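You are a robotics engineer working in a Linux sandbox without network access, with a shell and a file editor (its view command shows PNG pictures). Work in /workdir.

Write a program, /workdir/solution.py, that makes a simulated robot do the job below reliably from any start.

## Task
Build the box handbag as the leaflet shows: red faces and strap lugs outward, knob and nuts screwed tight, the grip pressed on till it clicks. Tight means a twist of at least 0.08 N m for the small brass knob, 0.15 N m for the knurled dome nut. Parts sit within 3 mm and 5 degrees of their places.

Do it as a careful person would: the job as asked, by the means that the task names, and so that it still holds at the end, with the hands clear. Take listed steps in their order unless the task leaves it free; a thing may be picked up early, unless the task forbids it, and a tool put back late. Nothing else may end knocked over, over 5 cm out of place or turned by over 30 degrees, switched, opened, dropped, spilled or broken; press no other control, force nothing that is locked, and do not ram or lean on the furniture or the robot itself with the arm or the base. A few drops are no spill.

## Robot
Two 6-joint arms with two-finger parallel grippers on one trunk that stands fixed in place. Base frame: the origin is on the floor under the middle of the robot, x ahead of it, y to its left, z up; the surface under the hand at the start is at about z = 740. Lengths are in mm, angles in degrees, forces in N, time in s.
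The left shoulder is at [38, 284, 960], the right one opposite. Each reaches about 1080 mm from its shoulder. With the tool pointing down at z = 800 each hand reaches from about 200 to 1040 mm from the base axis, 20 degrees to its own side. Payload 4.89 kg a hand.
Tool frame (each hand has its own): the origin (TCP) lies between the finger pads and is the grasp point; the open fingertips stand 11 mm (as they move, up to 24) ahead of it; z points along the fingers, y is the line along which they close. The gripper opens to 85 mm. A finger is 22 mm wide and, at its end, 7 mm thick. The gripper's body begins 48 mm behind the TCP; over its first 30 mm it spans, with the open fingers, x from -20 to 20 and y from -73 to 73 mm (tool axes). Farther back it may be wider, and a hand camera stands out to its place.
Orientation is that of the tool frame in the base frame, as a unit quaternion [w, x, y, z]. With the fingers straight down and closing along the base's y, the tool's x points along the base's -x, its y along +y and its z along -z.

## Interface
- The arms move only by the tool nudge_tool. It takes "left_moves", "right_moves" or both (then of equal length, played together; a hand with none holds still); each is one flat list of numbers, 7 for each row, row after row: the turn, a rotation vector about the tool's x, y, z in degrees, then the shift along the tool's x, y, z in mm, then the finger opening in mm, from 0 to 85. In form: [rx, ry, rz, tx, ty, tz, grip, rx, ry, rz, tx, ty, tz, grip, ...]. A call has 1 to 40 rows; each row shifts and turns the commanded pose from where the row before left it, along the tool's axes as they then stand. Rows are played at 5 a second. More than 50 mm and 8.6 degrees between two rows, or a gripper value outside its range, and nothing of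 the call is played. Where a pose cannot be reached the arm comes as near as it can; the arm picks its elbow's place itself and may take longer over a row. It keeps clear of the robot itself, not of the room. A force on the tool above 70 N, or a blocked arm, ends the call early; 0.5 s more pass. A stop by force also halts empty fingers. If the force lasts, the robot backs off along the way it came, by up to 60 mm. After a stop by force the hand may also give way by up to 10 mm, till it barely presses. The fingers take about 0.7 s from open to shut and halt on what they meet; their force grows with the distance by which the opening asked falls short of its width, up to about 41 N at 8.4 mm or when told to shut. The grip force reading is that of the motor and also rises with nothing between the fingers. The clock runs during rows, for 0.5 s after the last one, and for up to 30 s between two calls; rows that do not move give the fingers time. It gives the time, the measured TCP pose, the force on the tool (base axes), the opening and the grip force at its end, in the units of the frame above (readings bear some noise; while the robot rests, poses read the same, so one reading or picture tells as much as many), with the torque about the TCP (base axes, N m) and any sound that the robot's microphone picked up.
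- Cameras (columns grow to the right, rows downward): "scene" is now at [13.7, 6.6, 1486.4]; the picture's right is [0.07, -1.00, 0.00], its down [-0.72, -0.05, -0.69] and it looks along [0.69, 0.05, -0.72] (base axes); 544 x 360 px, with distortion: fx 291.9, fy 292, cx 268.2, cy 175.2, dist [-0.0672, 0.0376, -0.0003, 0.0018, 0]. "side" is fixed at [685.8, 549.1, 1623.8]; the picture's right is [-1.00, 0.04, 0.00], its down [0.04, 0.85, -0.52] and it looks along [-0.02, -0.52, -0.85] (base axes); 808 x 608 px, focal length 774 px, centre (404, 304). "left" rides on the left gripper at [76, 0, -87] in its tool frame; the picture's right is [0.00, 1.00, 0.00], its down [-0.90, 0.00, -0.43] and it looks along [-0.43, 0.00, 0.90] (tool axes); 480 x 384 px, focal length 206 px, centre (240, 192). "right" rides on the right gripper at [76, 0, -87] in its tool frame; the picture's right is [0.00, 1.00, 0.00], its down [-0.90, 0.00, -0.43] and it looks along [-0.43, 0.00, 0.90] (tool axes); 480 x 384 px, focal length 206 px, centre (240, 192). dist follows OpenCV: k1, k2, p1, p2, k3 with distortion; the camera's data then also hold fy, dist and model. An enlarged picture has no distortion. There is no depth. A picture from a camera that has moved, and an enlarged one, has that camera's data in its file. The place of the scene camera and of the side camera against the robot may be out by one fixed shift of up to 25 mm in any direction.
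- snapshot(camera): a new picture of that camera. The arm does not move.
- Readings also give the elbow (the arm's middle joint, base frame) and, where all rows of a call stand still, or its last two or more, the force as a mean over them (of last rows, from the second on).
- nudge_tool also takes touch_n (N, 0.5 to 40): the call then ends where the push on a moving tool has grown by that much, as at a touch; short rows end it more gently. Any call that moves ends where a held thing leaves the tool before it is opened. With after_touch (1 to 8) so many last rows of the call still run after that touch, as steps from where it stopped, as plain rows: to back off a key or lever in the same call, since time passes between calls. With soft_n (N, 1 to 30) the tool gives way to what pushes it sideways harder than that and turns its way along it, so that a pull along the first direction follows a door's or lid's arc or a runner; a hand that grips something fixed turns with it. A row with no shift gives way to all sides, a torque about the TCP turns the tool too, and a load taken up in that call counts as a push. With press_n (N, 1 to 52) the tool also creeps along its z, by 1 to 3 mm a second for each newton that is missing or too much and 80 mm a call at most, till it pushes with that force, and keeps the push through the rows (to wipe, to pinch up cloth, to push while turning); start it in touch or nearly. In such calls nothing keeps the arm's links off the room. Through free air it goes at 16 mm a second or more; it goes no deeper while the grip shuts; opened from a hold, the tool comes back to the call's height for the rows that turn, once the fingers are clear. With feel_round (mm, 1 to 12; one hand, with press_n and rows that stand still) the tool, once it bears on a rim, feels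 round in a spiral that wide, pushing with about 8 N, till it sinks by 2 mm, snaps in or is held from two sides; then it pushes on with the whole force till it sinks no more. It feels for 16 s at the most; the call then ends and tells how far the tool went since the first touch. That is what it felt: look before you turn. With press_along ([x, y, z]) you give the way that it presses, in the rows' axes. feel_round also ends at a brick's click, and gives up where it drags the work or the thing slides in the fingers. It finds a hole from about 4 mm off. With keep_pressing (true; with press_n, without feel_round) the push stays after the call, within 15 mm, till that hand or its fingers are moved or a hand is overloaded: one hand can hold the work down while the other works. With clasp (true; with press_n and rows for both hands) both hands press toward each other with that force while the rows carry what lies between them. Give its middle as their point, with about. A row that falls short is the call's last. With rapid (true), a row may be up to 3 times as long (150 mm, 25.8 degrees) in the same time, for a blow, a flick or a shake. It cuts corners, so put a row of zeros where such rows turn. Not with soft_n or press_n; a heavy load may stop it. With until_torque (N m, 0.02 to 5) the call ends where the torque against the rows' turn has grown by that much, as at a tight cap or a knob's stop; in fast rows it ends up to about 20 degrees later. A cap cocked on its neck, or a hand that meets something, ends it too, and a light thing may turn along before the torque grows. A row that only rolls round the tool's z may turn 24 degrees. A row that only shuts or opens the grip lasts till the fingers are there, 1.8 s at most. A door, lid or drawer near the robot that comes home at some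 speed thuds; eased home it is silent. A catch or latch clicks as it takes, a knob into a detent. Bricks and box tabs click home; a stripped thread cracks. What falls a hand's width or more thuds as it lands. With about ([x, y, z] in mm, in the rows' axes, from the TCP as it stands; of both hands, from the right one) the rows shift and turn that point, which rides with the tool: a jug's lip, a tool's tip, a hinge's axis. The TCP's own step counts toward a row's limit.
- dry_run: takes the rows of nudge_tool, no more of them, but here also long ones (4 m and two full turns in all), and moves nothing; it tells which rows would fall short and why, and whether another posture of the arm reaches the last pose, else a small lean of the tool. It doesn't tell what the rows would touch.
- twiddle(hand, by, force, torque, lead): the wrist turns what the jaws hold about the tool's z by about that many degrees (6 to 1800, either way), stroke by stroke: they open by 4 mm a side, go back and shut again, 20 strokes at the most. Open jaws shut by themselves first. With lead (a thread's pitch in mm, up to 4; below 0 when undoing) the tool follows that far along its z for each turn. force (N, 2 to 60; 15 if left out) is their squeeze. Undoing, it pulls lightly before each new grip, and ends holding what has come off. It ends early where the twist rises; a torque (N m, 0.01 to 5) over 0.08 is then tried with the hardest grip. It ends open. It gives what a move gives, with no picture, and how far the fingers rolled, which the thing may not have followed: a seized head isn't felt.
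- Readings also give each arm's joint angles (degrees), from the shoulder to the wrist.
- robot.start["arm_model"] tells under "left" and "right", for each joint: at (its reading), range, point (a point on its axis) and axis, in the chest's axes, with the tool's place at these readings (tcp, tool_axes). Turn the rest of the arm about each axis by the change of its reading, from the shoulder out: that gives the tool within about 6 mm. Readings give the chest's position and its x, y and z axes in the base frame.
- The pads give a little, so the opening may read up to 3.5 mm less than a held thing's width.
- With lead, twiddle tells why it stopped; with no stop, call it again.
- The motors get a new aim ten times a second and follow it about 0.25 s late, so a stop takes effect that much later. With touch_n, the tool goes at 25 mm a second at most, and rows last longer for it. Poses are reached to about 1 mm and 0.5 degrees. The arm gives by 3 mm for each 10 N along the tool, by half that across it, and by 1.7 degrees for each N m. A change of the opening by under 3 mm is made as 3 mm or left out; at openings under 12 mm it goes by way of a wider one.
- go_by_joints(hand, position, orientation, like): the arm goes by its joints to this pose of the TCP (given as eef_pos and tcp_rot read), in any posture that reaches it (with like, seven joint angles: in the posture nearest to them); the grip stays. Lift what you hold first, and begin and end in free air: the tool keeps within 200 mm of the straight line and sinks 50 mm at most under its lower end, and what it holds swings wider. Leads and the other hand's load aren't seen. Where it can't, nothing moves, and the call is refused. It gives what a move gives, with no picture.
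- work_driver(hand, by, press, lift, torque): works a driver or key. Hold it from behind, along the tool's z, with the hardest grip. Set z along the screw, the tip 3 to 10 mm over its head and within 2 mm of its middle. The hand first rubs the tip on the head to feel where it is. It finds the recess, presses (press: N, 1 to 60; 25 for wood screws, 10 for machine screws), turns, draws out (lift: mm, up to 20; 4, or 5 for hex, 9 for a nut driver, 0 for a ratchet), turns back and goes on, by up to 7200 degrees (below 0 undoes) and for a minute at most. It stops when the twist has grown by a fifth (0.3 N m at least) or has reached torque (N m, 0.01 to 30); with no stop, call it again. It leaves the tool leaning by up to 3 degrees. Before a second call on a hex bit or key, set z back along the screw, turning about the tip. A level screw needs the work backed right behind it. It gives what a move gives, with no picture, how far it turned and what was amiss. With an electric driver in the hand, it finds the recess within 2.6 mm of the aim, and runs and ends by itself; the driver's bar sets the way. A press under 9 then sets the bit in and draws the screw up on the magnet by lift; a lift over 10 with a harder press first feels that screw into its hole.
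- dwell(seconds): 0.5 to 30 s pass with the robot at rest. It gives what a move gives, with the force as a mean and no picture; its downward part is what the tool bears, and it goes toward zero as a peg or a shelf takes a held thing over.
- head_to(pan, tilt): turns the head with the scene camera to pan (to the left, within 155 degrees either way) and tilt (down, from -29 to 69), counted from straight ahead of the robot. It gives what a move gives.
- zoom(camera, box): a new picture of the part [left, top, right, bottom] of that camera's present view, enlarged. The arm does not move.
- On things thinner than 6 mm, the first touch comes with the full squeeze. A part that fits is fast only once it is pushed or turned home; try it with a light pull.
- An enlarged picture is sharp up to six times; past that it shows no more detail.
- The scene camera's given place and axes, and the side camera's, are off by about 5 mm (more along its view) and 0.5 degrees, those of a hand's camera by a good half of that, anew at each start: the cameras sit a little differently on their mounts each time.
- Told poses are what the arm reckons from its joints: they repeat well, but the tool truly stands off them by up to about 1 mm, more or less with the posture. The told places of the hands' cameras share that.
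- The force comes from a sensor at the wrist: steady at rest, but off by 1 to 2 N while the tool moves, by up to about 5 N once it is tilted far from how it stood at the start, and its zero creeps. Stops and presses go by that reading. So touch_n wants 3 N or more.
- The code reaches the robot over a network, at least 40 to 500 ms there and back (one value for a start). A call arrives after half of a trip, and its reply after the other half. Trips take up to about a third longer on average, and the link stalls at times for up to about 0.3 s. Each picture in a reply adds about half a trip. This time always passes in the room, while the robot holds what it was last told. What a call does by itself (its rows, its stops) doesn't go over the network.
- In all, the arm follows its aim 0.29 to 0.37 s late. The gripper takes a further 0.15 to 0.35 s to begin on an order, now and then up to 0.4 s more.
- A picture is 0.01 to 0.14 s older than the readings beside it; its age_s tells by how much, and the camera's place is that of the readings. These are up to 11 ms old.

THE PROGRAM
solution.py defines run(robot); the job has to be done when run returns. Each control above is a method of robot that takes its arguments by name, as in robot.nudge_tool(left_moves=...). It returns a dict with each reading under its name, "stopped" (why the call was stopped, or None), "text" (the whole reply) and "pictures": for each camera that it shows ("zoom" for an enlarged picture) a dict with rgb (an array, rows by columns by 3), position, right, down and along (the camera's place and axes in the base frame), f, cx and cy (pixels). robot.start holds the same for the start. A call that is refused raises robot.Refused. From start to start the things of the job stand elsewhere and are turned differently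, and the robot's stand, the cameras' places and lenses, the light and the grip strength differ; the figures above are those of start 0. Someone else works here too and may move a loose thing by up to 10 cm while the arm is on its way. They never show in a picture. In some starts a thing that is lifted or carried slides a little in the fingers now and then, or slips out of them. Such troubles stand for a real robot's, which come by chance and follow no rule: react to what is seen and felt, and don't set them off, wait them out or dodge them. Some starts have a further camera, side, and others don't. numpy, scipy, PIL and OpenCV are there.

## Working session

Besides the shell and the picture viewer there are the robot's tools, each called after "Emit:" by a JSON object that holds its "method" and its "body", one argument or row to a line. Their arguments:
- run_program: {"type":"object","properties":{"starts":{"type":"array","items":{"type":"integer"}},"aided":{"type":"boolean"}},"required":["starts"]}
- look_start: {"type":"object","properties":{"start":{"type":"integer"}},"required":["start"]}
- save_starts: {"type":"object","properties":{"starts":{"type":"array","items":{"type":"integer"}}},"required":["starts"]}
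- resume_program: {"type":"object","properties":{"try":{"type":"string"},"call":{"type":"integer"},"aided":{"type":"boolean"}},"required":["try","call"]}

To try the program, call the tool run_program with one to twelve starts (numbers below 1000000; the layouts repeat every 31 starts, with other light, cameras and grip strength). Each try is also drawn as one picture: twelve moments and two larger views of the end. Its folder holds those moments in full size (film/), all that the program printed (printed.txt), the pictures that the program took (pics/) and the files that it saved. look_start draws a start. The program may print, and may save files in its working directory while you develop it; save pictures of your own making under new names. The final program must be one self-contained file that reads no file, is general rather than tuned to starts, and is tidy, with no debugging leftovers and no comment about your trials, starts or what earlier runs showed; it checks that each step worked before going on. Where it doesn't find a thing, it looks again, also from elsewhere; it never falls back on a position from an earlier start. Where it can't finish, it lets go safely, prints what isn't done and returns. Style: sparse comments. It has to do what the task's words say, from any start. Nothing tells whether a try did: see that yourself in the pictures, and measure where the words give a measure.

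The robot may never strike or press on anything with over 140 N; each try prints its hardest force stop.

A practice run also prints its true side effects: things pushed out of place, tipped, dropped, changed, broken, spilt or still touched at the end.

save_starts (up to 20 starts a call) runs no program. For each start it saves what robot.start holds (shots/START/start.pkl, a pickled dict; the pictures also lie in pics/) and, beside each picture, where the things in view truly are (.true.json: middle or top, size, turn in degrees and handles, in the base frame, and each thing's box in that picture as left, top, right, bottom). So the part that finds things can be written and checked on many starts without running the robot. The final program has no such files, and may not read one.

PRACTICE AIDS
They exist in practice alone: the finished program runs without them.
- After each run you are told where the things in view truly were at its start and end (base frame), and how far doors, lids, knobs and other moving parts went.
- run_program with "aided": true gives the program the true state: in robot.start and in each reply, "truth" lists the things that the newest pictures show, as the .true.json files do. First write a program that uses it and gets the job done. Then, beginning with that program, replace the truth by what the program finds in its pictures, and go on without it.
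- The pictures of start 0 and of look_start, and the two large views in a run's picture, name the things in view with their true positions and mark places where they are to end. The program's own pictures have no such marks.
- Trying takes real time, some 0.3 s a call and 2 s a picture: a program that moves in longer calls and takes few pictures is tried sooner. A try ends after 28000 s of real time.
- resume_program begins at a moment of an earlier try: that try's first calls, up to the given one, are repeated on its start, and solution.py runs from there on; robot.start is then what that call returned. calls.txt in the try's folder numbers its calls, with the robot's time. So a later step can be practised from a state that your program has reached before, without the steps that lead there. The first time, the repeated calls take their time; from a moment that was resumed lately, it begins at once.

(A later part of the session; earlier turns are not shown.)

```bash
cd /workdir; cat dev/src/50_arm.py; cat dev/dbg.py; cat dev/off.py; cat dev/mock.py
```

```text
# ---------------------------------------------------------------- the arms

DOWN = frame(turn=(0, 180, 0))


class Trouble(Exception):
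    """A step did not go as it should."""


class Rethink(Exception):
    """A close look showed that a part lies otherwise than the plan assumed."""


def pointing(at, yaw=0.0, lean=(0, 0, 0)):
    """Tool pose with the fingers down, turned about the vertical and then leaned about its own axes."""
    return frame(at, (0, 0, yaw)) @ DOWN @ frame(turn=lean)


def aim(picture, points, margin):
    """Zoom box of a camera round the points, as far as they are in its view."""
    local = apply(inv(picture['pose']), points)
    local = local[local[:, 2] > 20]
    size = np.array(picture['size'], float)
    if not len(local):
        return [0, 0, int(size[0]), int(size[1])]
    pixels, pad = local[:, :2] / local[:, 2:] * picture['f'] + picture['centre'], margin * picture['f'] / local[:, 2:]
    low, high = np.clip((pixels - pad).min(axis=0), 0, size), np.clip((pixels + pad).max(axis=0), 0, size)
    half = size / 2 * np.clip(((high - low) / size).max(), 1 / 6, 1)
    middle = np.clip((low + high) / 2, half, size - half)
    return [int(round(v)) for v in (*(middle - half), *(middle + half))]


def lens(picture):
    return {'pose': camera_pose(picture), 'f': picture['f'], 'centre': (picture['cx'], picture['cy']),
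            'size': picture['rgb'].shape[1::-1]}


class Arm:
    def __init__(self, robot, name):
        self.robot, self.name = robot, name
        self.side = 1 if name == 'left' else -1
        start, model = robot.start, robot.start['arm_model'][name]
        chest = frame(start['chest position'])
        chest[:3, :3] = np.array(start['chest axes']).T
        self.moving = [i for i, (low, high) in enumerate(model['range']) if high > low]
        self.zero, self.range = np.array(model['at'])[self.moving], np.array(model['range'])[self.moving]
        self.pivots = apply(chest, model['point'])[self.moving]
        self.axes = unit(np.array(model['axis'])[self.moving] @ chest[:3, :3].T)
        tool = frame(model['tcp'])
        tool[:3, :3] = np.array(model['tool_axes']).T
        self.tool_at_zero = rigid(chest @ tool)
        self.load = self.hold = self.grasp = None
        self.read(start)
        self.pose[:3, :3] = self.tool_at_zero[:3, :3]
        self.lens = lens(start['pictures'][name])
        self.mount, self.fix = inv(self.pose) @ self.lens['pose'], np.eye(4)
        self.asked, self.aim = 85.0, self.pose

    def read(self, reply):
        w, x, y, z = reply[self.name + '_tcp_rot']
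        self.pose = frame(reply[self.name + '_eef_pos'], Rotation.from_quat([x, y, z, w]).as_rotvec(degrees=True))
        self.joints = np.array(reply[self.name + '_joint angles'])[self.moving]
        self.opening = reply[self.name + '_width']
        self.force = np.array(reply[self.name + '_wrist_force'])
        self.torque = np.array(reply[self.name + '_wrist_torque'])
        self.stopped, self.said = reply['stopped'], reply['text']
        if self.load:
            self.load.pose = self.pose @ self.hold

    def forward(self, joints):
        """Tool pose, and a point on and the direction of each joint's axis."""
        turns = Rotation.from_rotvec(self.axes * (joints - self.zero)[:, None], degrees=True).as_matrix()
        T, pivots, axes = np.eye(4), [], []
        for pivot, axis, turn in zip(self.pivots, self.axes, turns):
            pivots.append(T[:3, :3] @ pivot + T[:3, 3])
            axes.append(T[:3, :3] @ axis)
            step = np.eye(4)
            step[:3, :3], step[:3, 3] = turn, pivot - turn @ pivot
            T = T @ step
        return T @ self.tool_at_zero, np.array(pivots), np.array(axes)

    def solve(self, goal, seed=None):
        """Joint angles for a pose in the arm's usual posture, or None where it is not well within reach."""
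        joints = np.array(self.zero if seed is None else seed, float)
        for _ in range(40):
            T, pivots, axes = self.forward(joints)
            roll = turn_of(inv(T) @ goal)[2]
            if abs(roll) > 20:
                joints[5] += roll * np.sign(axes[5] @ T[:3, 2])
                continue
            error = np.r_[goal[:3, 3] - T[:3, 3], 300 * np.radians(turn_of(goal @ inv(T)))]
            if np.abs(error).max() < 0.3:
                joints[5] = (joints[5] + 180) % 360 - 180
                room = np.minimum(joints - self.range[:, 0], self.range[:, 1] - joints)
                return joints if (room > (3, 3, 10, 3, 3, 3)).all() and 20 < joints[4] < 160 else None
            J = np.r_[np.cross(axes, T[:3, 3] - pivots).T, 300 * axes.T]
            step = np.degrees(np.linalg.solve(J.T @ J + 30 * np.eye(6), J.T @ error))
            joints += step / max(1, np.abs(step).max() / 20)
            joints[2] = max(joints[2], 4)
        return None

    def links(self, joints):
        """Points along the middle of the forearm and wrist."""
        pivots = self.forward(joints)[1]
        return np.vstack([np.linspace(a, b, n) for a, b, n in zip(pivots[2:], pivots[3:], (8, 3, 3))])

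    def roll_between(self, start, goal):
        """The roll from one pose to another, the way round that the last joint allows."""
        ends = [self.solve(T, self.joints) for T in (start, goal)] if gap(start, goal)[1] > 8 else [None]
        if any(end is None for end in ends):
            return 0.0
        return (ends[1][5] - ends[0][5]) * np.sign(self.axes[5] @ self.tool_at_zero[:3, 2])

    def between(self, start, goal, step, turn):
        """Poses along the straight way."""
        roll = self.roll_between(start, goal)
        swing, shift = turn_of(inv(start) @ goal @ frame(turn=(0, 0, -roll))), goal[:3, 3] - start[:3, 3]
        count = int(np.ceil(max(np.linalg.norm(shift) / step, np.linalg.norm(swing + roll * Z) / turn, 1)))
        return [frame(t * shift) @ start @ frame(turn=t * swing) @ frame(turn=t * roll * Z)
                for t in np.arange(1, count + 1) / count]

    def play(self, steps, **options):
        """Plays steps given in the tool's frame; True unless something stopped them.

        `aim` follows the commanded pose, which the arm meets only to some tenths of a millimetre."""
        for k in range(0, len(steps), 40):
            rows = [float(v) for step in steps[k:k + 40] for v in (*turn_of(step), *step[:3, 3], self.asked)]
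            self.read(self.robot.nudge_tool(**{self.name + '_moves': rows}, **options))
            self.aim = reduce(np.matmul, steps[k:k + 40], self.aim)
            distance, turn = gap(self.aim, self.pose)
            self.aim = self.pose if self.stopped or distance > 1.5 or turn > 0.6 else rigid(0.6 * self.aim + 0.4 * self.pose)
            if self.load and self.opening < self.grasp.width - 3.4:
                part, self.load.lost, self.load = self.load, True, None
                raise Trouble(f'the {part.kind} slipped out of the fingers')
            if self.stopped:
                return False
        return True

    def move(self, *goals, step=40.0, turn=7.5, rest=2, **options):
        poses = [self.aim]
        for goal in goals:
            poses += self.between(poses[-1], goal, step, turn)
        return self.play([inv(a) @ b for a, b in zip(poses, poses[1:])] + [np.eye(4)] * rest, **options)

    def go(self, *goals, step=40.0):
        """Moves through free air and makes sure that it arrived."""
        for _ in range(3):
            if not self.move(*goals, step=step):
                raise Trouble(f'the {self.name} hand was stopped on its way')
            distance, turn = gap(self.pose, goals[-1])
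            if distance < 2 and turn < 0.8:
                return
            goals = goals[-1:]
        raise Trouble(f'the {self.name} hand did not get where it should')

    def roll_to(self, goal):
        """Goes to a pose that differs from the present one by little but a roll."""
        roll = self.roll_between(self.aim, goal)
        count = max(1, int(np.ceil(abs(roll) / 20)))
        self.play([frame(turn=(0, 0, roll / count))] * count)
        self.move(goal, step=3)

    def fingers(self, opening):
        self.asked = float(np.clip(opening, 0, 85))
        self.play([np.eye(4)] * 3)

    def hand(self):
        return gripper(self.pose, self.opening)

    def bulk(self):
        return [self.hand()] + [Body('link', frame(point)) for point in self.links(self.joints)[::2]]

    def zoom(self, window):
        picture = self.robot.zoom(camera=self.name, box=window)['pictures']['zoom']
        self.pose = rigid(camera_pose(picture) @ inv(self.mount))
        return View(picture, self.name, self.fix, [self.hand()])

    def look(self, points, margin=10.0):
        return self.zoom(aim({**self.lens, 'pose': self.pose @ self.mount @ self.fix}, points, margin))

    def sweep(self):
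        """All that the camera sees beside the gripper, in four enlarged pictures."""
        width, height = self.lens['size']
        return [self.zoom([x, y, x + width // 2, y + height // 2]) for y in (0, height // 3) for x in (0, width // 2)]


class Head:
    def __init__(self, robot):
        self.robot, self.lens, self.fix = robot, lens(robot.start['pictures']['scene']), np.eye(4)

    def turn(self, pan, tilt):
        self.robot.head_to(pan=pan, tilt=tilt)
        self.lens = lens(self.robot.snapshot(camera='scene')['pictures']['scene'])

    def zoom(self, window, hands=()):
        return View(self.robot.zoom(camera='scene', box=window)['pictures']['zoom'], 'scene', self.fix, hands)

    def look(self, points, margin=10.0, hands=()):
        return self.zoom(aim({**self.lens, 'pose': self.lens['pose'] @ self.fix}, points, margin), hands)


import pickle, time, traceback, builtins
np.set_printoptions(suppress=True, precision=2, linewidth=250)
LOG = open('log.txt', 'w'); T0 = time.time(); SAID = []
class Spy:
    def __init__(self, robot):
        self.z, self.r, self.start, self.n, self.clock, self.truth = int('zoom' in robot.start.get('pictures', {})), robot, robot.start, 0, 0, []
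        self.Refused = robot.Refused
        self.seen = {}; self.note(robot.start)
    def note(self, out):
        for t in out.get('truth', []): self.seen[t['name'], tuple(np.round(np.array(t['centre']) / 4))] = t
    def __getattr__(self, name):
        def call(**k):
            out = getattr(self.r, name)(**k)
            self.n += 1
            self.z += name == 'zoom'
            self.clock = out.get('clock', self.clock)
            if 'truth' in out: self.truth = out['truth']; self.note(out)
            if name not in ('zoom', 'snapshot'):
                h = k.get('hand') or ('left' if 'left_moves' in k else 'right')
                mv = k.get(h + '_moves', [])
                opts = {a: b for a, b in k.items() if not a.endswith('_moves') and a != 'hand'}
                extra = [l for l in out['text'].split('\n') if not l.startswith(('left_', 'right_', 'clock', 'chest', 'head pan', 'left joints', 'right joints'))]
                log(' ', name[:5], h[0], len(mv) // 7, opts or '', out[h + '_eef_pos'], 'F', out[h + '_wrist_force'], 'T', out[h + '_wrist_torque'], 'w', out[h + '_width'], 'j', out[h + '_joint angles'][-1], ' '.join(extra)[:400])
            return out
        return call
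SPY = None
def log(*a):
    builtins.print(f'[{SPY.n} {SPY.clock:.0f} w{time.time() - T0:.0f} c{time.process_time():.0f}]' if SPY else '', *a, file=LOG, flush=True)
def print(*a):
    log('SAY', *a); builtins.print(f'[{SPY.n}]', *a); SAID.append(str(a[0]))
    if len(SAID) > 18 or SAID.count(SAID[-1]) > 3 and 'slipped' not in SAID[-1] or SPY.clock > 4500: raise RuntimeError('debug cap')
def six(T): return np.r_[T[:3, 3], turn_of(T)]
FITS, STATES = [], {}
_view = View.__init__
def _init(self, *a, **k):
    _view(self, *a, **k); self.n = SPY.z
View.__init__ = _init
def packb(b): return (b.kind, b.pose.copy(), 2 * np.abs(b.shape.solids[4].points[:, 1]).min() if b.kind == 'gripper' else 0)
def packv(v): return dict(n=v.n, told=v.told, f=v.f, centre=v.centre, camera=v.camera, fix=v.fix.copy(), hands=[packb(h) for h in v.hands])
def record(who, bodies, views, others, before, r, k={}):
    FITS.append(dict(who=who, n=SPY.n, before=before, views=[packv(v) for v in views], others=[packb(b) for b in others if b not in bodies and b.kind != 'walls'], k=k,
                     after=[packb(b) for b in bodies], agree=r, fixes=[v.fix.copy() for v in views]))
    ax = k.get('axes'); B, A = before[0][1], bodies[0].pose
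    ax = frame(apply(B, bodies[0].shape.middle)) if ax is None else ax
    log(f'FIT{len(FITS) - 1}', who, bodies[0].kind, round(r, 2), 'moved', six(inv(ax) @ A @ inv(B) @ ax), 'mid', bodies[0].middle, 'tilt', round(angle(A[:3, 2], Z)))
def caller():
    return [f.name for f in traceback.extract_stack(limit=5)[:-2] if f.name[0] != '<'][-1]
_fit, _settle = fit, settle
def fit(bodies, views, others=(), *a, **k):
    who, before = caller(), [packb(b) for b in bodies]
    r = _fit(bodies, views, others, *a, **k)
    if who not in ('settle', 'refit', 'swing'): record(who, bodies, views, others, before, r, k)
    return r
def settle(part, views, others, *a, **k):
    who, before = caller(), [packb(part)]
    r = _settle(part, views, others, *a, **k)
    if who != 'judge': record(who, [part], views, others, before, r)
    return r
NAMES = {'walnut bag end': 'end', 'badge leather panel': 'badge', 'pocket leather panel': 'pocket', 'cream divider': 'divider', 'walnut bag rim': 'rim', 'leather bag top': 'top', 'strap lug': 'lug', 'black collar': 'collar', 'brass bag handle': 'handle', 'small brass knob': 'knob', 'black leather grip': 'grip', 'knurled dome nut': 'nut'}
def from_truth(t):
    kind = NAMES[t['name']]
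    yaw = t['yaw'] + (180 if kind in ('badge', 'pocket') else 0)
    if kind in ROUND: yaw = 0
    return Body(kind, frame(t['centre'], (0, 0, yaw)) @ frame(-shape_of(kind).middle))
def save():
    pickle.dump(FITS, open('fits.pkl', 'wb')); pickle.dump(STATES, open('states.pkl', 'wb'))
def state(job):
    return dict(board=job.board.pose, base=job.base.pose, leaflet=job.leaflet.pose, loose=[(b.kind, b.pose) for b in job.loose], built=[(s.pose, s.body and s.body.pose) for s in job.seats],
                fix=[a.fix for a in job.arms], head=job.head.fix, asked=[a.asked for a in job.arms])
def truths(kind): return [(t['centre'], t['yaw'], t['tilt']) for t in SPY.truth if NAMES.get(t['name']) == kind]
def traced(name):
    f = getattr(Job, name)
    def g(self, *a, **k):
        if name in ('take', 'put_down', 'hand_over', 'mount', 'push'): log('DO', name, a[0].name, *[x.kind if hasattr(x, 'kind') else six(x.pose if hasattr(x, 'pose') else x).round() if hasattr(x, 'pose') or np.ndim(x) == 2 else x for x in a[1:]])
        if name in ('advance', 'survey') and self.leaflet and not any(arm.load for arm in self.arms):
            STATES[SPY.n] = state(self); log('STEP', a[0].kind if name == 'advance' else 'survey'); save()
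        if name == 'take_stock': FITS.append(dict(who='stock', n=SPY.n, views=[packv(v) for v in a[0].views], others=[packb(b) for b in a[0].known], before=[packb(b) for b in self.loose])); mine = FITS[-1]; t0 = time.time()
        r = f(self, *a, **k)
        if name == 'take_stock':
            mine.update(after=[packb(b) for b in self.loose], fixes=[v.fix for v in a[0].views], agree=0)
            log(f'STOCK FIT{len(FITS) - 1}', f'{time.time() - t0:.0f}s missing', self.missing(), ' '.join(f'{b.kind}{b.middle.round().astype(int).tolist()}t{angle(b.pose[:3, 2], Z):.0f}' for b in self.loose).replace(', ', ','))
        elif name == 'measure_hold':
            log(name, round(r, 2), 'hold', six(a[0].hold @ a[0].grasp.pose))
            if FITS: FITS.append(dict(FITS[-1], who='hold', after=[packb(a[0].load)], agree=r))
        elif name in ('seated', 'inspect'): log(name, r, 'TRUTH', truths(a[1].kind))
        elif name == 'swing': log(name, round(r[0], 1), r[1], 'TRUTH', truths('lug'))
        elif name in ('rescue', 'straighten'): log(name, bool(r))
        elif r is not None: log(name, np.round(r, 2))
        return r
    setattr(Job, name, g)
for name in ('measure_hold', 'lower', 'take', 'put_down', 'hand_over', 'mount', 'advance', 'survey', 'take_stock', 'seated', 'inspect', 'swing', 'straighten', 'twist', 'rescue', 'push'): traced(name)

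def restore(robot, run, call):
    S = pickle.load(open(f'/workdir/runs/{run}/states.pkl', 'rb'))[call]
    robot.start = pickle.load(open(f'/workdir/runs/{run}/start.pkl', 'rb'))
    robot.n = call
    def find_bag(job):
        job.set_board(S['board'])
        job.base, job.leaflet = [Body(k, S[k]) for k in ('base', 'leaflet')]
        job.loose = [Body(*b) for b in S['loose']]
        for s, (pose, at) in zip(job.seats, S['built']):
            s.pose, s.body = pose, None if at is None else Body(s.kind, at)
        job.head.fix = S['head']
        r = robot.dwell(seconds=0.5)
        for a, fix, asked in zip(job.arms, S['fix'], S['asked']):
            a.fix, a.asked = fix, asked
            a.read(r); a.aim = a.pose
        return 'resume'
    Job.find_bag, survey = find_bag, Job.survey
    Job.survey = lambda self, views=(): survey(self) if views != 'resume' or RESUME[2:] else None
DROPS, _mount = [], Job.mount
def mount(self, arm, seat, pose):
    for k, (kind, share) in enumerate(DROPS):
        if kind == seat.kind:
            del DROPS[k]
            seat.pose = pose
            over = raised(self.place_of(seat), seat.entry + 22) @ inv(arm.hold)
            self.carry(arm, frame(share) @ over)
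            log('SAY practice drop', kind); arm.fingers(arm.grasp.width + 14)
            arm.load.lost, arm.load = True, None
            raise Trouble(f'the {kind} slipped (practice)')
    _mount(self, arm, seat, pose)
Job.mount = mount
def which(start):
    for s in PRACTICE:
        try: other = pickle.load(open(f'/workdir/shots/{s}/start.pkl', 'rb'))
        except OSError: continue
        if np.allclose(other['right_eef_pos'] + other['left_eef_pos'], start['right_eef_pos'] + start['left_eef_pos'], atol=0.5): return s
_run = run
def run(robot):
    global SPY
    SPY = Spy(robot)
    if RESUME: restore(SPY, *RESUME[:2])
    DROPS.extend(PRACTICE.get(which(SPY.start), [])); log('DROPS', DROPS)
    pickle.dump(SPY.start, open('start.pkl', 'wb'))
    try: _run(SPY)
    except Exception as e: builtins.print(SPY.n, repr(e)); log(traceback.format_exc())
    save()
PRACTICE = {7: [('divider', (-60, 40, 0))], 9: [('badge', (-45, 0, 0))], 11: [('handle', (-60, -30, 0))], 12: [('top', (45, 0, 0))], 14: [('pocket', (50, 60, 0)), ('handle', (-45, 0, 0))], 15: [('end', (-45, 0, 0)), ('grip', (-45, 0, 0))]}
RESUME = None
import sys,glob,pickle,json,os
sys.path.insert(0,'/workdir/dev')
from mont import mont
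for f in sorted(glob.glob('/workdir/dev/src/*.py')):
    exec(compile(open(f).read(),f,'exec'))
def draw(view,bodies,scale=1.0,others=()):
    im=cv2.resize(view.rgb,None,fx=scale,fy=scale,interpolation=cv2.INTER_CUBIC)
    for b in bodies:
        i=view.edges(b,list(bodies)+list(others))
        if len(i)==0: continue
        p=(view.project(apply(b.pose,b.shape.edge[i]))[0]+.5)*scale-.5
        for u in p: cv2.circle(im,(int(round(u[0])),int(round(u[1]))),1 if scale>=1.5 else 0,(0,255,0),-1)
    return im
def tool(p):
    T=frame(p['tcp'][0]);T[:3,:3]=p['tcp'][1];return T
def unpack(d,fix=np.eye(4)):
    P=d['told'];v=View(dict(rgb=d['rgb'],position=P[:3,3],right=P[:3,0],down=P[:3,1],along=P[:3,2],f=d['f'],cx=d['centre'][0]+.5,cy=d['centre'][1]+.5),d['camera'],d.get('fix',fix),[gripper(*h) for h in d['hands']])
    return v
np.set_printoptions(suppress=True,precision=2,linewidth=170)
def six(T): return np.r_[T[:3, 3], turn_of(T)]
def unb(b): return gripper(b[1],b[2]) if b[0]=='gripper' else Body(b[0],b[1].copy())
def loadv(run,d):
    P=d['told'];fs=sorted(glob.glob(f'{run}/pics/*_zoom.png'),key=lambda f:int(f.split('/')[-1].split('_')[0]))[d['n']-1:]
    rgb=cv2.imread(fs[0])[...,::-1].copy()
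    v=View(dict(rgb=rgb,position=P[:3,3],right=P[:3,0],down=P[:3,1],along=P[:3,2],f=d['f'],cx=d['centre'][0]+.5,cy=d['centre'][1]+.5),d['camera'],d['fix'],[unb(h) for h in d['hands']])
    v.n=d['n'];return v
def rundir(r): return r if '/' in r else glob.glob(f'/workdir/runs/{r}*')[0]
def fits(r): return pickle.load(open(rundir(r)+'/fits.pkl','rb'))
def replay(r,i):
    f=fits(r)[i]
    return [unb(b) for b in f['before']],[loadv(rundir(r),v) for v in f['views']],[unb(b) for b in f['others']],f
exec(open('/workdir/dev/off.py').read())
class Mock:
    """kinematic stand-in; pictures are grey"""
    class Refused(Exception): pass
    def __init__(s, run):
        s.start=pickle.load(open(rundir(run)+'/start.pkl','rb')); s.say=lambda k:''; s.job=None; s.width={'left':85,'right':85}; s.held=None
    def reply(s,text=''):
        out={'stopped':None,'text':text}
        for a in s.job.arms:
            T=s.T[a.name]; q=Rotation.from_matrix(T[:3,:3]).as_quat(); j=a.solve(T,a.joints); j=a.joints if j is None else j
            J=np.zeros(7); J[a.moving]=j
            out.update({a.name+'_tcp_rot':[q[3],*q[:3]],a.name+'_eef_pos':T[:3,3],a.name+'_joint angles':J,a.name+'_width':s.width[a.name],a.name+'_wrist_force':[0,0,0],a.name+'_wrist_torque':[0,0,0]})
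        return out
    def nudge_tool(s,**k):
        for h in ('left','right'):
            if h+'_moves' in k:
                R=np.array(k[h+'_moves']).reshape(-1,7)
                for r in R:
                    lim=24 if np.abs(r[[0,1,3,4,5]]).max()<1e-6 else 8.6
                    if np.linalg.norm(r[:3])>lim or np.linalg.norm(r[3:6])>50: raise s.Refused('row %s'%r)
                    s.T[h]=s.T[h]@frame(r[3:6],r[:3])
                s.width[h]=max(R[-1,6],s.held or 0)
                print('nudge',h,len(R),{a:b for a,b in k.items() if 'moves' not in a},six(s.T[h]),R[-1,6])
        return s.reply(s.say(k))
    def twiddle(s,**k):
        s.T[k['hand']]=s.T[k['hand']]@frame(turn=(0.3,0.2,k['by']%170)); print('twiddle',k); return s.reply(s.say(k))
    def zoom(s,camera,box):
        if camera=='scene': P=s.job.head.lens['pose']
        else: a=[a for a in s.job.arms if a.name==camera][0]; P=s.T[camera]@a.mount
        return {'pictures':{'zoom':dict(rgb=np.random.randint(100,110,(384,480,3),np.uint8),position=P[:3,3],right=P[:3,0],down=P[:3,1],along=P[:3,2],f=300,cx=240,cy=192)}}
def resume(run,call):
    S=pickle.load(open(rundir(run)+'/states.pkl','rb'))[call]; r=Mock(run); job=r.job=Job(r); r.T={a.name:a.pose.copy() for a in job.arms}
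    job.set_board(S['board']); job.base,job.leaflet=[Body(k,S[k]) for k in('base','leaflet')]; job.loose=[Body(*b) for b in S['loose']]
    for s,(pose,at) in zip(job.seats,S['built']): s.pose,s.body=pose,None if at is None else Body(s.kind,at)
    return r,job
```

```bash
cd /workdir; cat dev/ed.py; cat dev/show.py; cat dev/brief.sh; ls runs/023_start11 | head -20; ls runs/023_start11/pics | head -8; grep -h "sight\|verify" runs/023_start11/log.txt | cut -c1-170 | tail -50
```

```text
def sub(name, old, new, count=1):
    f = '/workdir/dev/' + name
    s = open(f).read()
    assert s.count(old) >= 1, ('MISSING', name, old[:70])
    assert count != 1 or s.count(old) == 1, ('MANY', name, old[:70])
    open(f, 'w').write(s.replace(old, new))
def between(name, start, end, new):
    f = '/workdir/dev/' + name
    s = open(f).read()
    i = s.index(start); j = s.index(end, i) if end else len(s)
    open(f, 'w').write(s[:i] + new + s[j:])
G, S, V, F, A, P, J = ['src/' + n + '.py' for n in ('10_geometry', '20_shapes', '30_vision', '40_finding', '50_arm', '60_planning', '70_job')]
exec(open('/workdir/dev/off.py').read())
r=sys.argv[1];ims=[]
for i in sys.argv[2:]:
    B,V,O,f=replay(r,int(i))
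    B=[unb(b) for b in f['after']]
    for v,x in list(zip(V,f['fixes']))[:4]:
        v.fix=x;im=draw(v,B,1.0,O);cv2.putText(im,f'{i} {f["who"]} {f["agree"]:.2f}',(4,14),0,.5,(255,255,0));ims.append(im)
mont(ims,'/workdir/pics/m.png',3,1.0)
#!/bin/bash
# brief.sh RUN [width]: short log, runs of 'lower' joined
python3 - "$@" <<'P'
import sys,glob,re
f=glob.glob(f'/workdir/runs/{sys.argv[1]}/log.txt')[0]; W=int(sys.argv[2]) if len(sys.argv)>2 else 400
out=[]
for l in open(f):
    m=re.match(r'\[(\d+) (\d+)[^\]]*\] (\S+) ?(.*)',l.rstrip())
    if not m:
        if 'Error' in l or 'File' in l: out.append(l.rstrip())
        continue
    n,t,tag,rest=m.groups(); rest=re.sub(r' +',' ',rest)
    if tag=='STEP': out.append(f'[{n} {t}] {rest}:')
    elif tag=='DO': out[-1]+=' '+' '.join(rest.split()[:2]).replace(' left','L').replace(' right','R')
    elif tag=='lower': out[-1]+=f' v{float(rest):.1f}'
    elif tag=='measure_hold': out[-1]+=' h'+rest.split()[0]+'('+','.join(f'{float(x):.1f}' for x in re.findall(r'-?\d+\.\d*',rest.split('[')[1])[:5:1]).replace('-0.0','0').replace('0.0','0')+')'
    elif tag in('inspect','seated'): out[-1]+=f' {tag[0]}:{rest.split()[0][0]}'+('' if rest.startswith('True') else rest.split('TRUTH')[1].replace('.0','').replace(' ',''))
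    elif tag=='twist': out[-1]+=f' t{float(rest):.1f}'
    elif tag=='swing': out[-1]+=' y'+rest.split()[0]
    elif tag in('straighten','rescue'): out[-1]+=' '+tag.upper()
    elif tag=='SAY': out.append(f'[{n} {t}] !! {rest}')
    elif tag=='STOCK': out.append(f'[{n} {t}] STOCK {rest}')
for o in out: print(o[:W])
P
calls.txt
film
film.png
fits.pkl
log.txt
pics
printed.txt
solution.py
start.pkl
states.pkl
000_left.json
000_left.png
000_right.json
000_right.png
000_scene.json
000_scene.png
000_side.json
000_side.png
[117 231 w790 c130] FIT34 sight tips 0.86 moved [-0.88  0.3   0.   -0.   -0.   -0.  ] mid [669.41  -0.06 880.5 ] tilt 0
[130 259 w839 c131] FIT39 verify base 0.8 moved [-0.15  0.01  0.   -0.    0.    0.  ] mid [670.14  -0.35 816.5 ] tilt 0
[131 259 w840 c132] FIT44 verify end 0.83 moved [-0.45 -0.66 -0.   -0.    0.   -0.26] mid [669.6  -89.12 806.  ] tilt 0
[131 259 w840 c132] FIT45 verify end 0.8 moved [ 0.05  0.   -0.    0.    0.    0.04] mid [670.29  87.64 806.  ] tilt 0
[131 259 w840 c132] FIT46 verify end 0.83 moved [-0. -0. -0. -0.  0. -0.] mid [669.6  -89.12 806.  ] tilt 0
[143 283 w870 c133] FIT51 sight end 0.75 moved [-0.34 -0.16  0.   -0.   -0.   -0.  ] mid [669.95  87.49 806.  ] tilt 0
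[156 308 w923 c134] FIT56 verify base 0.8 moved [ 0.06 -0.43  0.   -0.    0.   -0.11] mid [670.21  -0.78 816.5 ] tilt 0
[157 308 w925 c134] FIT61 verify divider 0.85 moved [-0.78  0.22  0.   -0.    0.    0.23] mid [669.26  -0.94 804.  ] tilt 0
[157 308 w925 c135] FIT62 verify end 0.8 moved [-0.83  0.15 -0.    0.    0.   -0.45] mid [669.7   87.36 806.  ] tilt 0
[157 308 w925 c135] FIT63 verify end 0.81 moved [-0.22 -0.04 -0.   -0.    0.    0.4 ] mid [669.27 -89.59 806.  ] tilt 0
[169 331 w957 c135] FIT68 sight end 0.8 moved [ 0.03  0.88  0.   -0.    0.   -0.  ] mid [669.73  88.24 806.  ] tilt 0
[182 356 w1001 c137] FIT73 verify base 0.79 moved [ 0.3   0.28 -0.   -0.    0.   -0.02] mid [670.51  -0.51 816.5 ] tilt 0
[183 356 w1002 c137] FIT78 verify badge 0.73 moved [ 0.73  0.43 -0.    0.   -0.   -0.01] mid [649.3   -0.31 808.  ] tilt 0
[183 356 w1002 c137] FIT79 verify end 0.76 moved [ 0.35  0.67 -0.    0.    0.   -1.07] mid [670.38  88.31 806.  ] tilt 0
[183 356 w1002 c137] FIT80 verify end 0.74 moved [ 0.08  0.06 -0.   -0.    0.   -0.33] mid [669.61 -89.25 806.  ] tilt 0
[195 379 w1028 c138] FIT85 sight end 0.81 moved [-0.84 -0.17 -0.    0.   -0.   -0.  ] mid [669.53  88.15 806.  ] tilt 0
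[209 406 w1078 c139] FIT90 verify base 0.81 moved [-0.11 -0.11 -0.   -0.    0.   -0.02] mid [670.4   -0.61 816.5 ] tilt 0
[210 406 w1079 c139] FIT95 verify pocket 0.78 moved [-0.17 -0.24  0.   -0.   -0.    0.14] mid [690.8   -1.19 808.  ] tilt 0
[210 406 w1079 c139] FIT96 verify end 0.73 moved [-0.14  0.04 -0.    0.   -0.   -0.6 ] mid [670.15  88.24 806.  ] tilt 0
[210 406 w1079 c139] FIT97 verify end 0.69 moved [ 0.15 -0.25 -0.   -0.   -0.   -1.78] mid [669.63 -89.61 806.  ] tilt 0
[222 437 w1107 c141] FIT102 sight tips 0.86 moved [-0.47 -0.14  0.   -0.    0.   -0.  ] mid [669.92  -0.76 880.5 ] tilt 0
[235 460 w1141 c142] FIT107 verify base 0.78 moved [-0.36 -0.03  0.   -0.    0.    0.08] mid [670.04  -0.64 816.5 ] tilt 0
[236 460 w1143 c143] FIT112 verify rim 0.87 moved [-0.54 -0.32  0.   -0.   -0.    0.06] mid [669.5   -0.96 851.  ] tilt 0
[248 489 w1175 c144] FIT116 sight rim 0.87 moved [ 0.12  0.28 -0.    0.    0.   -0.  ] mid [669.62  -0.68 851.  ] tilt 0
[259 509 w1207 c148] FIT121 verify base 0.85 moved [-0.29  0.18  0.   -0.    0.    0.  ] mid [669.75  -0.46 816.5 ] tilt 0
[260 509 w1209 c149] FIT126 verify top 0.79 moved [-0.05  0.1  -0.    0.    0.   -0.13] mid [669.16  -0.68 859.  ] tilt 0
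[285 562 w1280 c154] FIT143 sight top 0.88 moved [ 0.16  0.16 -0.    0.    0.   -0.  ] mid [669.31  -0.52 859.  ] tilt 0
[322 758 w1822 c155] FIT148 verify base 0.82 moved [ 0.13  0.33  0.   -0.    0.   -0.64] mid [669.88  -0.13 816.5 ] tilt 0
[323 758 w1825 c156] FIT153 verify knob 0.87 moved [-0.13  1.54 -0.   -0.   -0.   -0.01] mid [669.15   1.2  869.  ] tilt 0
[335 786 w1862 c158] FIT160 sight tips 0.86 moved [-0.09  0.83  0.    0.   -0.    0.  ] mid [669.79   0.69 880.5 ] tilt 0
[358 825 w1990 c159] FIT165 verify base 0.82 moved [ 0.32  0.35 -0.   -0.    0.    0.03] mid [670.2    0.22 816.5 ] tilt 0
[359 825 w1992 c159] FIT170 verify lug 0.84 moved [-0.3   0.53  0.    0.    0.    0.24] mid [671.17  99.39 857.  ] tilt 0
[372 854 w2030 c161] FIT177 sight tips 0.89 moved [-0.03  0.17  0.   -0.   -0.   -0.  ] mid [670.16   0.38 880.5 ] tilt 0
[388 880 w2088 c161] FIT182 verify base 0.74 moved [-0.6  -0.33  0.   -0.    0.    0.11] mid [669.6   -0.11 816.5 ] tilt 0
[389 880 w2090 c162] FIT187 verify lug 0.65 moved [ 0.28  0.6  -0.    0.    0.   -0.79] mid [668.8  -98.16 857.  ] tilt 0
[415 945 w2158 c167] FIT204 sight tips 0.73 moved [ 0.06 -0.24  0.    0.   -0.   -0.  ] mid [669.66  -0.35 880.5 ] tilt 0
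[428 965 w2204 c168] FIT209 verify base 0.78 moved [ 0.6   0.39  0.    0.    0.   -0.12] mid [670.2    0.27 816.5 ] tilt 0
[429 965 w2205 c168] FIT214 verify collar 0.84 moved [-0.44  0.08 -0.    0.    0.   -0.33] mid [670.91  88.35 864.  ] tilt 0
[444 1001 w2237 c170] FIT229 sight tips 0.9 moved [-0.55 -0.28 -0.    0.   -0.   -0.  ] mid [669.66  -0.01 880.5 ] tilt 0
[457 1021 w2268 c170] FIT234 verify base 0.78 moved [ 0.12 -0.14  0.   -0.   -0.    0.02] mid [670.32   0.13 816.5 ] tilt 0
[458 1021 w2269 c171] FIT239 verify collar 0.87 moved [-0.38 -0.35 -0.    0.   -0.    0.55] mid [668.83 -88.21 864.  ] tilt 0
[577 1245 w2518 c212] FIT256 sight tips 0.79 moved [-0.56 -0.08  0.   -0.    0.   -0.  ] mid [669.76   0.06 880.5 ] tilt 0
[588 1265 w2551 c214] FIT261 verify base 0.72 moved [-0.55  0.13  0.   -0.    0.    0.06] mid [669.77   0.27 816.5 ] tilt 0
[589 1265 w2552 c215] FIT266 verify handle 0.68 moved [ 0.33  0.16 -0.   -0.   -0.   -0.28] mid [670.1    0.43 899.1 ] tilt 0
[628 1346 w2670 c222] FIT291 sight tips 0.89 moved [ 0.04 -0.21  0.    0.   -0.   -0.  ] mid [669.81   0.06 880.5 ] tilt 0
[704 1629 w3818 c224] FIT296 verify base 0.67 moved [-0.66  3.98 -0.   -0.    0.   -0.19] mid [669.11   4.25 816.5 ] tilt 0
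[705 1629 w3820 c224] FIT301 verify nut 0.53 moved [-0.48 -2.94  0.   -0.   -0.   -0.16] mid [669.94  89.3  882.5 ] tilt 0
[718 1657 w3854 c226] FIT310 sight tips 0.84 moved [ 0.77 -3.83  0.   -0.    0.    0.  ] mid [669.87   0.42 880.5 ] tilt 0
[794 1939 w4471 c228] FIT315 verify base 0.0 moved [ 0.  0.  0. -0.  0. -0.] mid [669.11   4.25 816.5 ] tilt 0
[794 1939 w4472 c229] FIT316 verify base 0.47 moved [ 1.37 -1.8  -0.    0.    0.    0.76] mid [670.48   2.45 816.5 ] tilt 0
```

```bash
cd /workdir; cat dev/src/10_geometry.py; cat dev/det.py
```

```text
"""Builds the box handbag: finds each part by fitting its shape to pictures, then sets it in by sight and touch."""
import copy
import itertools
from functools import lru_cache, partial, reduce

import cv2
import numpy as np
from scipy.spatial import ConvexHull
from scipy.spatial.transform import Rotation

X, Y, Z = np.eye(3)


# ---------------------------------------------------------------- geometry

def unit(v):
    return v / np.linalg.norm(v, axis=-1, keepdims=True)


def frame(at=(0, 0, 0), turn=(0, 0, 0)):
    """Rigid transform from a place and a rotation vector in degrees."""
    T = np.eye(4)
    T[:3, :3] = Rotation.from_rotvec(np.array(turn, float), degrees=True).as_matrix()
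    T[:3, 3] = at
    return T


def inv(T):
    U = np.eye(4)
    U[:3, :3] = T[:3, :3].T
    U[:3, 3] = -T[:3, :3].T @ T[:3, 3]
    return U


def apply(T, points):
    return np.asarray(points, float) @ T[:3, :3].T + T[:3, 3]


def raised(T, height):
    return frame((0, 0, height)) @ T


def turn_of(T):
    return Rotation.from_matrix(T[:3, :3]).as_rotvec(degrees=True)


def rigid(T):
    """The same pose without rounding errors in its axes."""
    return frame(T[:3, 3], turn_of(T))


def gap(A, B):
    """Distance and angle between two poses."""
    return np.linalg.norm(A[:3, 3] - B[:3, 3]), np.linalg.norm(turn_of(inv(A) @ B))


def tipped(T, start, end, about):
    """Pose T turned about a point so that the direction `start` comes to lie along `end`."""
    axis = np.cross(start, end) if angle(start, end) < 179.9 else np.cross(start, np.eye(3)[np.abs(start).argmin()])
    return frame(about, axis / (np.linalg.norm(axis) + 1e-12) * angle(start, end)) @ frame(-np.asarray(about)) @ T


def angle(a, b):
    return np.degrees(np.arccos(np.clip(unit(a) @ unit(b), -1, 1)))


def outline(length, width, radius=0.0, x=0.0, y=0.0):
    """Rectangle with rounded corners."""
    arc = np.linspace(0, np.pi / 2, 5 if radius else 1)
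    corners = [(1, 1), (-1, 1), (-1, -1), (1, -1)]
    return np.array([(x + a * (length / 2 - radius) + radius * np.cos(t + k * np.pi / 2),
                      y + b * (width / 2 - radius) + radius * np.sin(t + k * np.pi / 2))
                     for k, (a, b) in enumerate(corners) for t in arc])


def circle(radius, x=0.0, y=0.0, n=24):
    t = np.arange(n) * 2 * np.pi / n
    return np.c_[x + radius * np.cos(t), y + radius * np.sin(t)]


def stack(*layers):
    """Points of outlines, each given with its height."""
    return np.vstack([np.c_[shape, np.full(len(shape), z)] for shape, z in layers])


def prism(shape, z0, z1):
    return stack((shape, z0), (shape, z1))


def slab(length, width, z0, z1, radius):
    """Plate with all edges rounded."""
    insets = radius * np.array([(0, 1), (0.3, 0.3), (0.9, 0)])
    return stack(*[(outline(length - 2 * a, width - 2 * a, radius - a), z) for a, b in insets for z in (z0 + b, z1 - b)])


def box(xs, ys, zs):
    return np.array(list(itertools.product(xs, ys, zs)), float)


def lathe(profile, x=0.0, y=0.0):
    return stack(*[(circle(r, x, y), z) for r, z in profile])


def tube(a, b, radius):
    a, b = np.array(a, float), np.array(b, float)
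    ring = circle(radius, n=16) @ np.array([Y, np.cross(unit(b - a), Y)])
    return np.vstack([a + ring, b + ring])


class Solid:
    """Convex piece of one colour. Its edges count as outline, and where sharp also as creases."""

    def __init__(self, points, colour, creases=True, seen=True):
        hull = ConvexHull(points)
        self.points, self.colour = points[hull.vertices], colour
        _, first, face = np.unique(hull.equations.round(4) + 0.0, axis=0, return_index=True, return_inverse=True)
        self.planes = hull.equations[first]
        self.triangles, self.normals = points[hull.simplices], hull.equations[:, :3]
        self.edges, self.seen = [], seen
        for i, neighbours in enumerate(hull.neighbors):
            for k, j in enumerate(neighbours):
                if i < j and face[i] != face[j]:
                    a, b = points[np.delete(hull.simplices[i], k)]
                    m, n = self.normals[i], self.normals[j]
                    self.edges.append((a, b, m, n, creases and m @ n < 0.75))

    def depth(self, points):
        """Roughly the distance of points from the solid; below zero inside it."""
        return (points @ self.planes[:, :3].T + self.planes[:, 3]).max(axis=1)

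    def hit(self, eye, points, grow=0.0):
        """At what share of the way from the eye to each point a ray enters the solid; infinite if it passes by."""
        start = self.planes[:, :3] @ eye + self.planes[:, 3] - grow
        slope = (points - eye) @ self.planes[:, :3].T
        t = -start / np.where(np.abs(slope) < 1e-9, 1e-9, slope)
        enter = np.where(slope < 0, t, 0).max(axis=-1, initial=0)
        leave = np.where(slope >= 0, t, np.inf).min(axis=-1)
        return np.where((enter < leave) & (start > 0).any(), enter, np.inf)


class Shape:
    """Solids and marks (closed lines on a face: holes, windows), sampled along their edges and over their faces."""

    def __init__(self, solids, marks=(), holes=(), step=1.5, weight=1.0):
        self.solids = solids
        self.corners = np.vstack([s.points for s in solids])
        low, high = self.corners.min(axis=0), self.corners.max(axis=0)
        self.middle, self.size = (low + high) / 2, high - low
        self.radius = np.linalg.norm(self.corners - self.middle, axis=1).max()
        self.bounds = np.array([[s.points.min(axis=0) for s in solids], [s.points.max(axis=0) for s in solids]])
        edges = [edge + (i,) for i, s in enumerate(solids) if s.seen for edge in s.edges]
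        for line, normal in marks:
            edges += [(a, b, normal, normal, True, -1) for a, b in zip(line, np.roll(line, 1, axis=0))]
        rows = [np.zeros((0, 15))]
        for a, b, m, n, sharp, owner in edges:
            length = np.linalg.norm(b - a)
            count = max(1, round(length / step))
            t = (np.arange(count)[:, None] + 0.5) / count
            rest = np.r_[(b - a) / length, m, n, sharp, length / count, owner]
            rows.append(np.c_[a + t * (b - a), np.tile(rest, (count, 1))])
        rows = np.vstack(rows)
        rows = rows[self._exposed(rows[:, :3], np.where(rows[:, 14] < 0, np.nan, rows[:, 14]))]
        self.edge, self.tangent, self.left, self.right = np.split(rows[:, :12], 4, axis=1)
        self.sharp, self.length = rows[:, 12] > 0, rows[:, 13] * weight
        self._sample_faces(holes)
        wires = np.vstack([np.linspace(a, b, 2 + int(np.linalg.norm(b - a) / 3)) for s in solids for a, b, *_ in s.edges])
        self.wires = wires[np.unique((wires / 2).round(), axis=0, return_index=True)[1]]

    def _exposed(self, points, owner):
        free = np.ones(len(points), bool)
        for i, solid in enumerate(self.solids):
            free &= (owner == i) | np.isnan(owner) | (solid.depth(points) > 0.1)
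        return free

    def _sample_faces(self, holes, count=900):
        random = np.random.default_rng(0)
        triangles = np.vstack([s.triangles for s in self.solids])
        owner = np.concatenate([[i] * len(s.triangles) for i, s in enumerate(self.solids)])
        area = np.linalg.norm(np.cross(triangles[:, 1] - triangles[:, 0], triangles[:, 2] - triangles[:, 0]), axis=1)
        pick = random.choice(len(area), count, p=area / area.sum())
        points = np.einsum('nk,nkd->nd', random.dirichlet([1, 1, 1], count), triangles[pick])
        normals = np.vstack([s.normals for s in self.solids])[pick]
        keep = self._exposed(points + 0.12 * normals, owner[pick])
        for hole in holes:
            keep &= Solid(hole, None, seen=False).depth(points) > 0.5
        self.face, self.normal = points[keep], normals[keep]
        self.colour = np.array([self.solids[i].colour for i in owner[pick][keep]])


class Body:
    """A shape at a pose."""

    def __init__(self, kind, pose, shape=None):
        self.kind, self.pose, self.lost = kind, pose, False
        self.shape = shape or shape_of(kind)

    @property
    def middle(self):
        return apply(self.pose, self.shape.middle)

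    def hides(self, eye, points, grow):
        back = inv(self.pose)
        eye, points = apply(back, eye), apply(back, points)
        hidden, ray = np.zeros(len(points), bool), points - eye
        low, high = self.shape.bounds - eye + np.array([-1, 1])[:, None, None] * max(grow, 0)
        a, b = low[..., None] / (ray.T + 1e-9), high[..., None] / (ray.T + 1e-9)
        near = np.maximum(np.minimum(a, b).max(axis=1), 0) < np.minimum(np.maximum(a, b).min(axis=1), 1)
        for k in np.flatnonzero(near.any(axis=1)):
            hidden[near[k]] |= self.shape.solids[k].hit(eye, points[near[k]], grow) < 1
        return hidden

    @property
    def corners(self):
        return apply(self.pose, self.shape.corners)

    def at(self, pose):
        return Body(self.kind, pose, self.shape)

    def distance(self, points, enough=30.0):
        """Roughly the least distance from any of the points to the body, if it is under `enough`."""
        points = apply(inv(self.pose), points)
        points = points[(np.abs(points - self.shape.middle) - self.shape.size / 2).max(axis=1) < enough]
        return min(s.depth(points).min(initial=enough) for s in self.shape.solids) if len(points) else enough


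def clearance(bodies, others, enough=30.0):
    """Roughly the least gap between two sets of bodies, if it is under `enough`; below zero where they overlap."""
    for a in bodies:
        wires = apply(a.pose, a.shape.wires)
        for b in others:
            if np.linalg.norm(a.middle - b.middle) < a.shape.radius + b.shape.radius + enough:
                enough = b.distance(wires, enough)
                if b.shape.radius < 200:
                    enough = a.distance(apply(b.pose, b.shape.wires), enough)
            if enough < -2:
                return enough
    return enough


exec(open('/workdir/dev/off.py').read())
import time,resource,cProfile,pstats
class R: pass
def stock(run,k=0,prof=False):
    F=[f for f in fits(run) if f['who']=='stock'][k]
    r=R(); r.start=pickle.load(open(rundir(run)+'/start.pkl','rb'))
    job=Job(r); known=[unb(b) for b in F['others']]
    job.set_board([b for b in known if b.kind=='board'][0].pose)
    job.loose=[unb(b) for b in F['before']]
    built=[b for b in known if b.kind not in('table','board','base','leaflet')]
    for s,b in zip(job.seats,built): s.body=b
    views=[loadv(rundir(run),v) for v in F['views']]
    t=time.time()
    def go(): job.take_stock(Finder(views,known))
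    if prof:
        p=cProfile.Profile();p.runcall(go);pstats.Stats(p).sort_stats('tottime').print_stats(14)
    else: go()
    for b in job.loose: b.pose=squared(b)
    ref=[unb(b) for b in F['after']]
    odd=[b for b in job.loose if min([np.linalg.norm(b.middle-c.middle) for c in ref if c.kind==b.kind]+[99])>3 or b.pose[2,2]<.95]
    print(run,f'{time.time()-t:.0f}s',resource.getrusage(0).ru_maxrss//1024,'MB missing',job.missing(),' '.join(f'{b.kind}{b.middle.round().astype(int).tolist()}t{angle(b.pose[:3,2],Z):.0f}' for b in odd),flush=True)
if __name__=='__main__':
    for a in sys.argv[1:]:
        if a!='p': stock(*[int(x) if i else x for i,x in enumerate(a.split(':'))],prof='p' in sys.argv)
```

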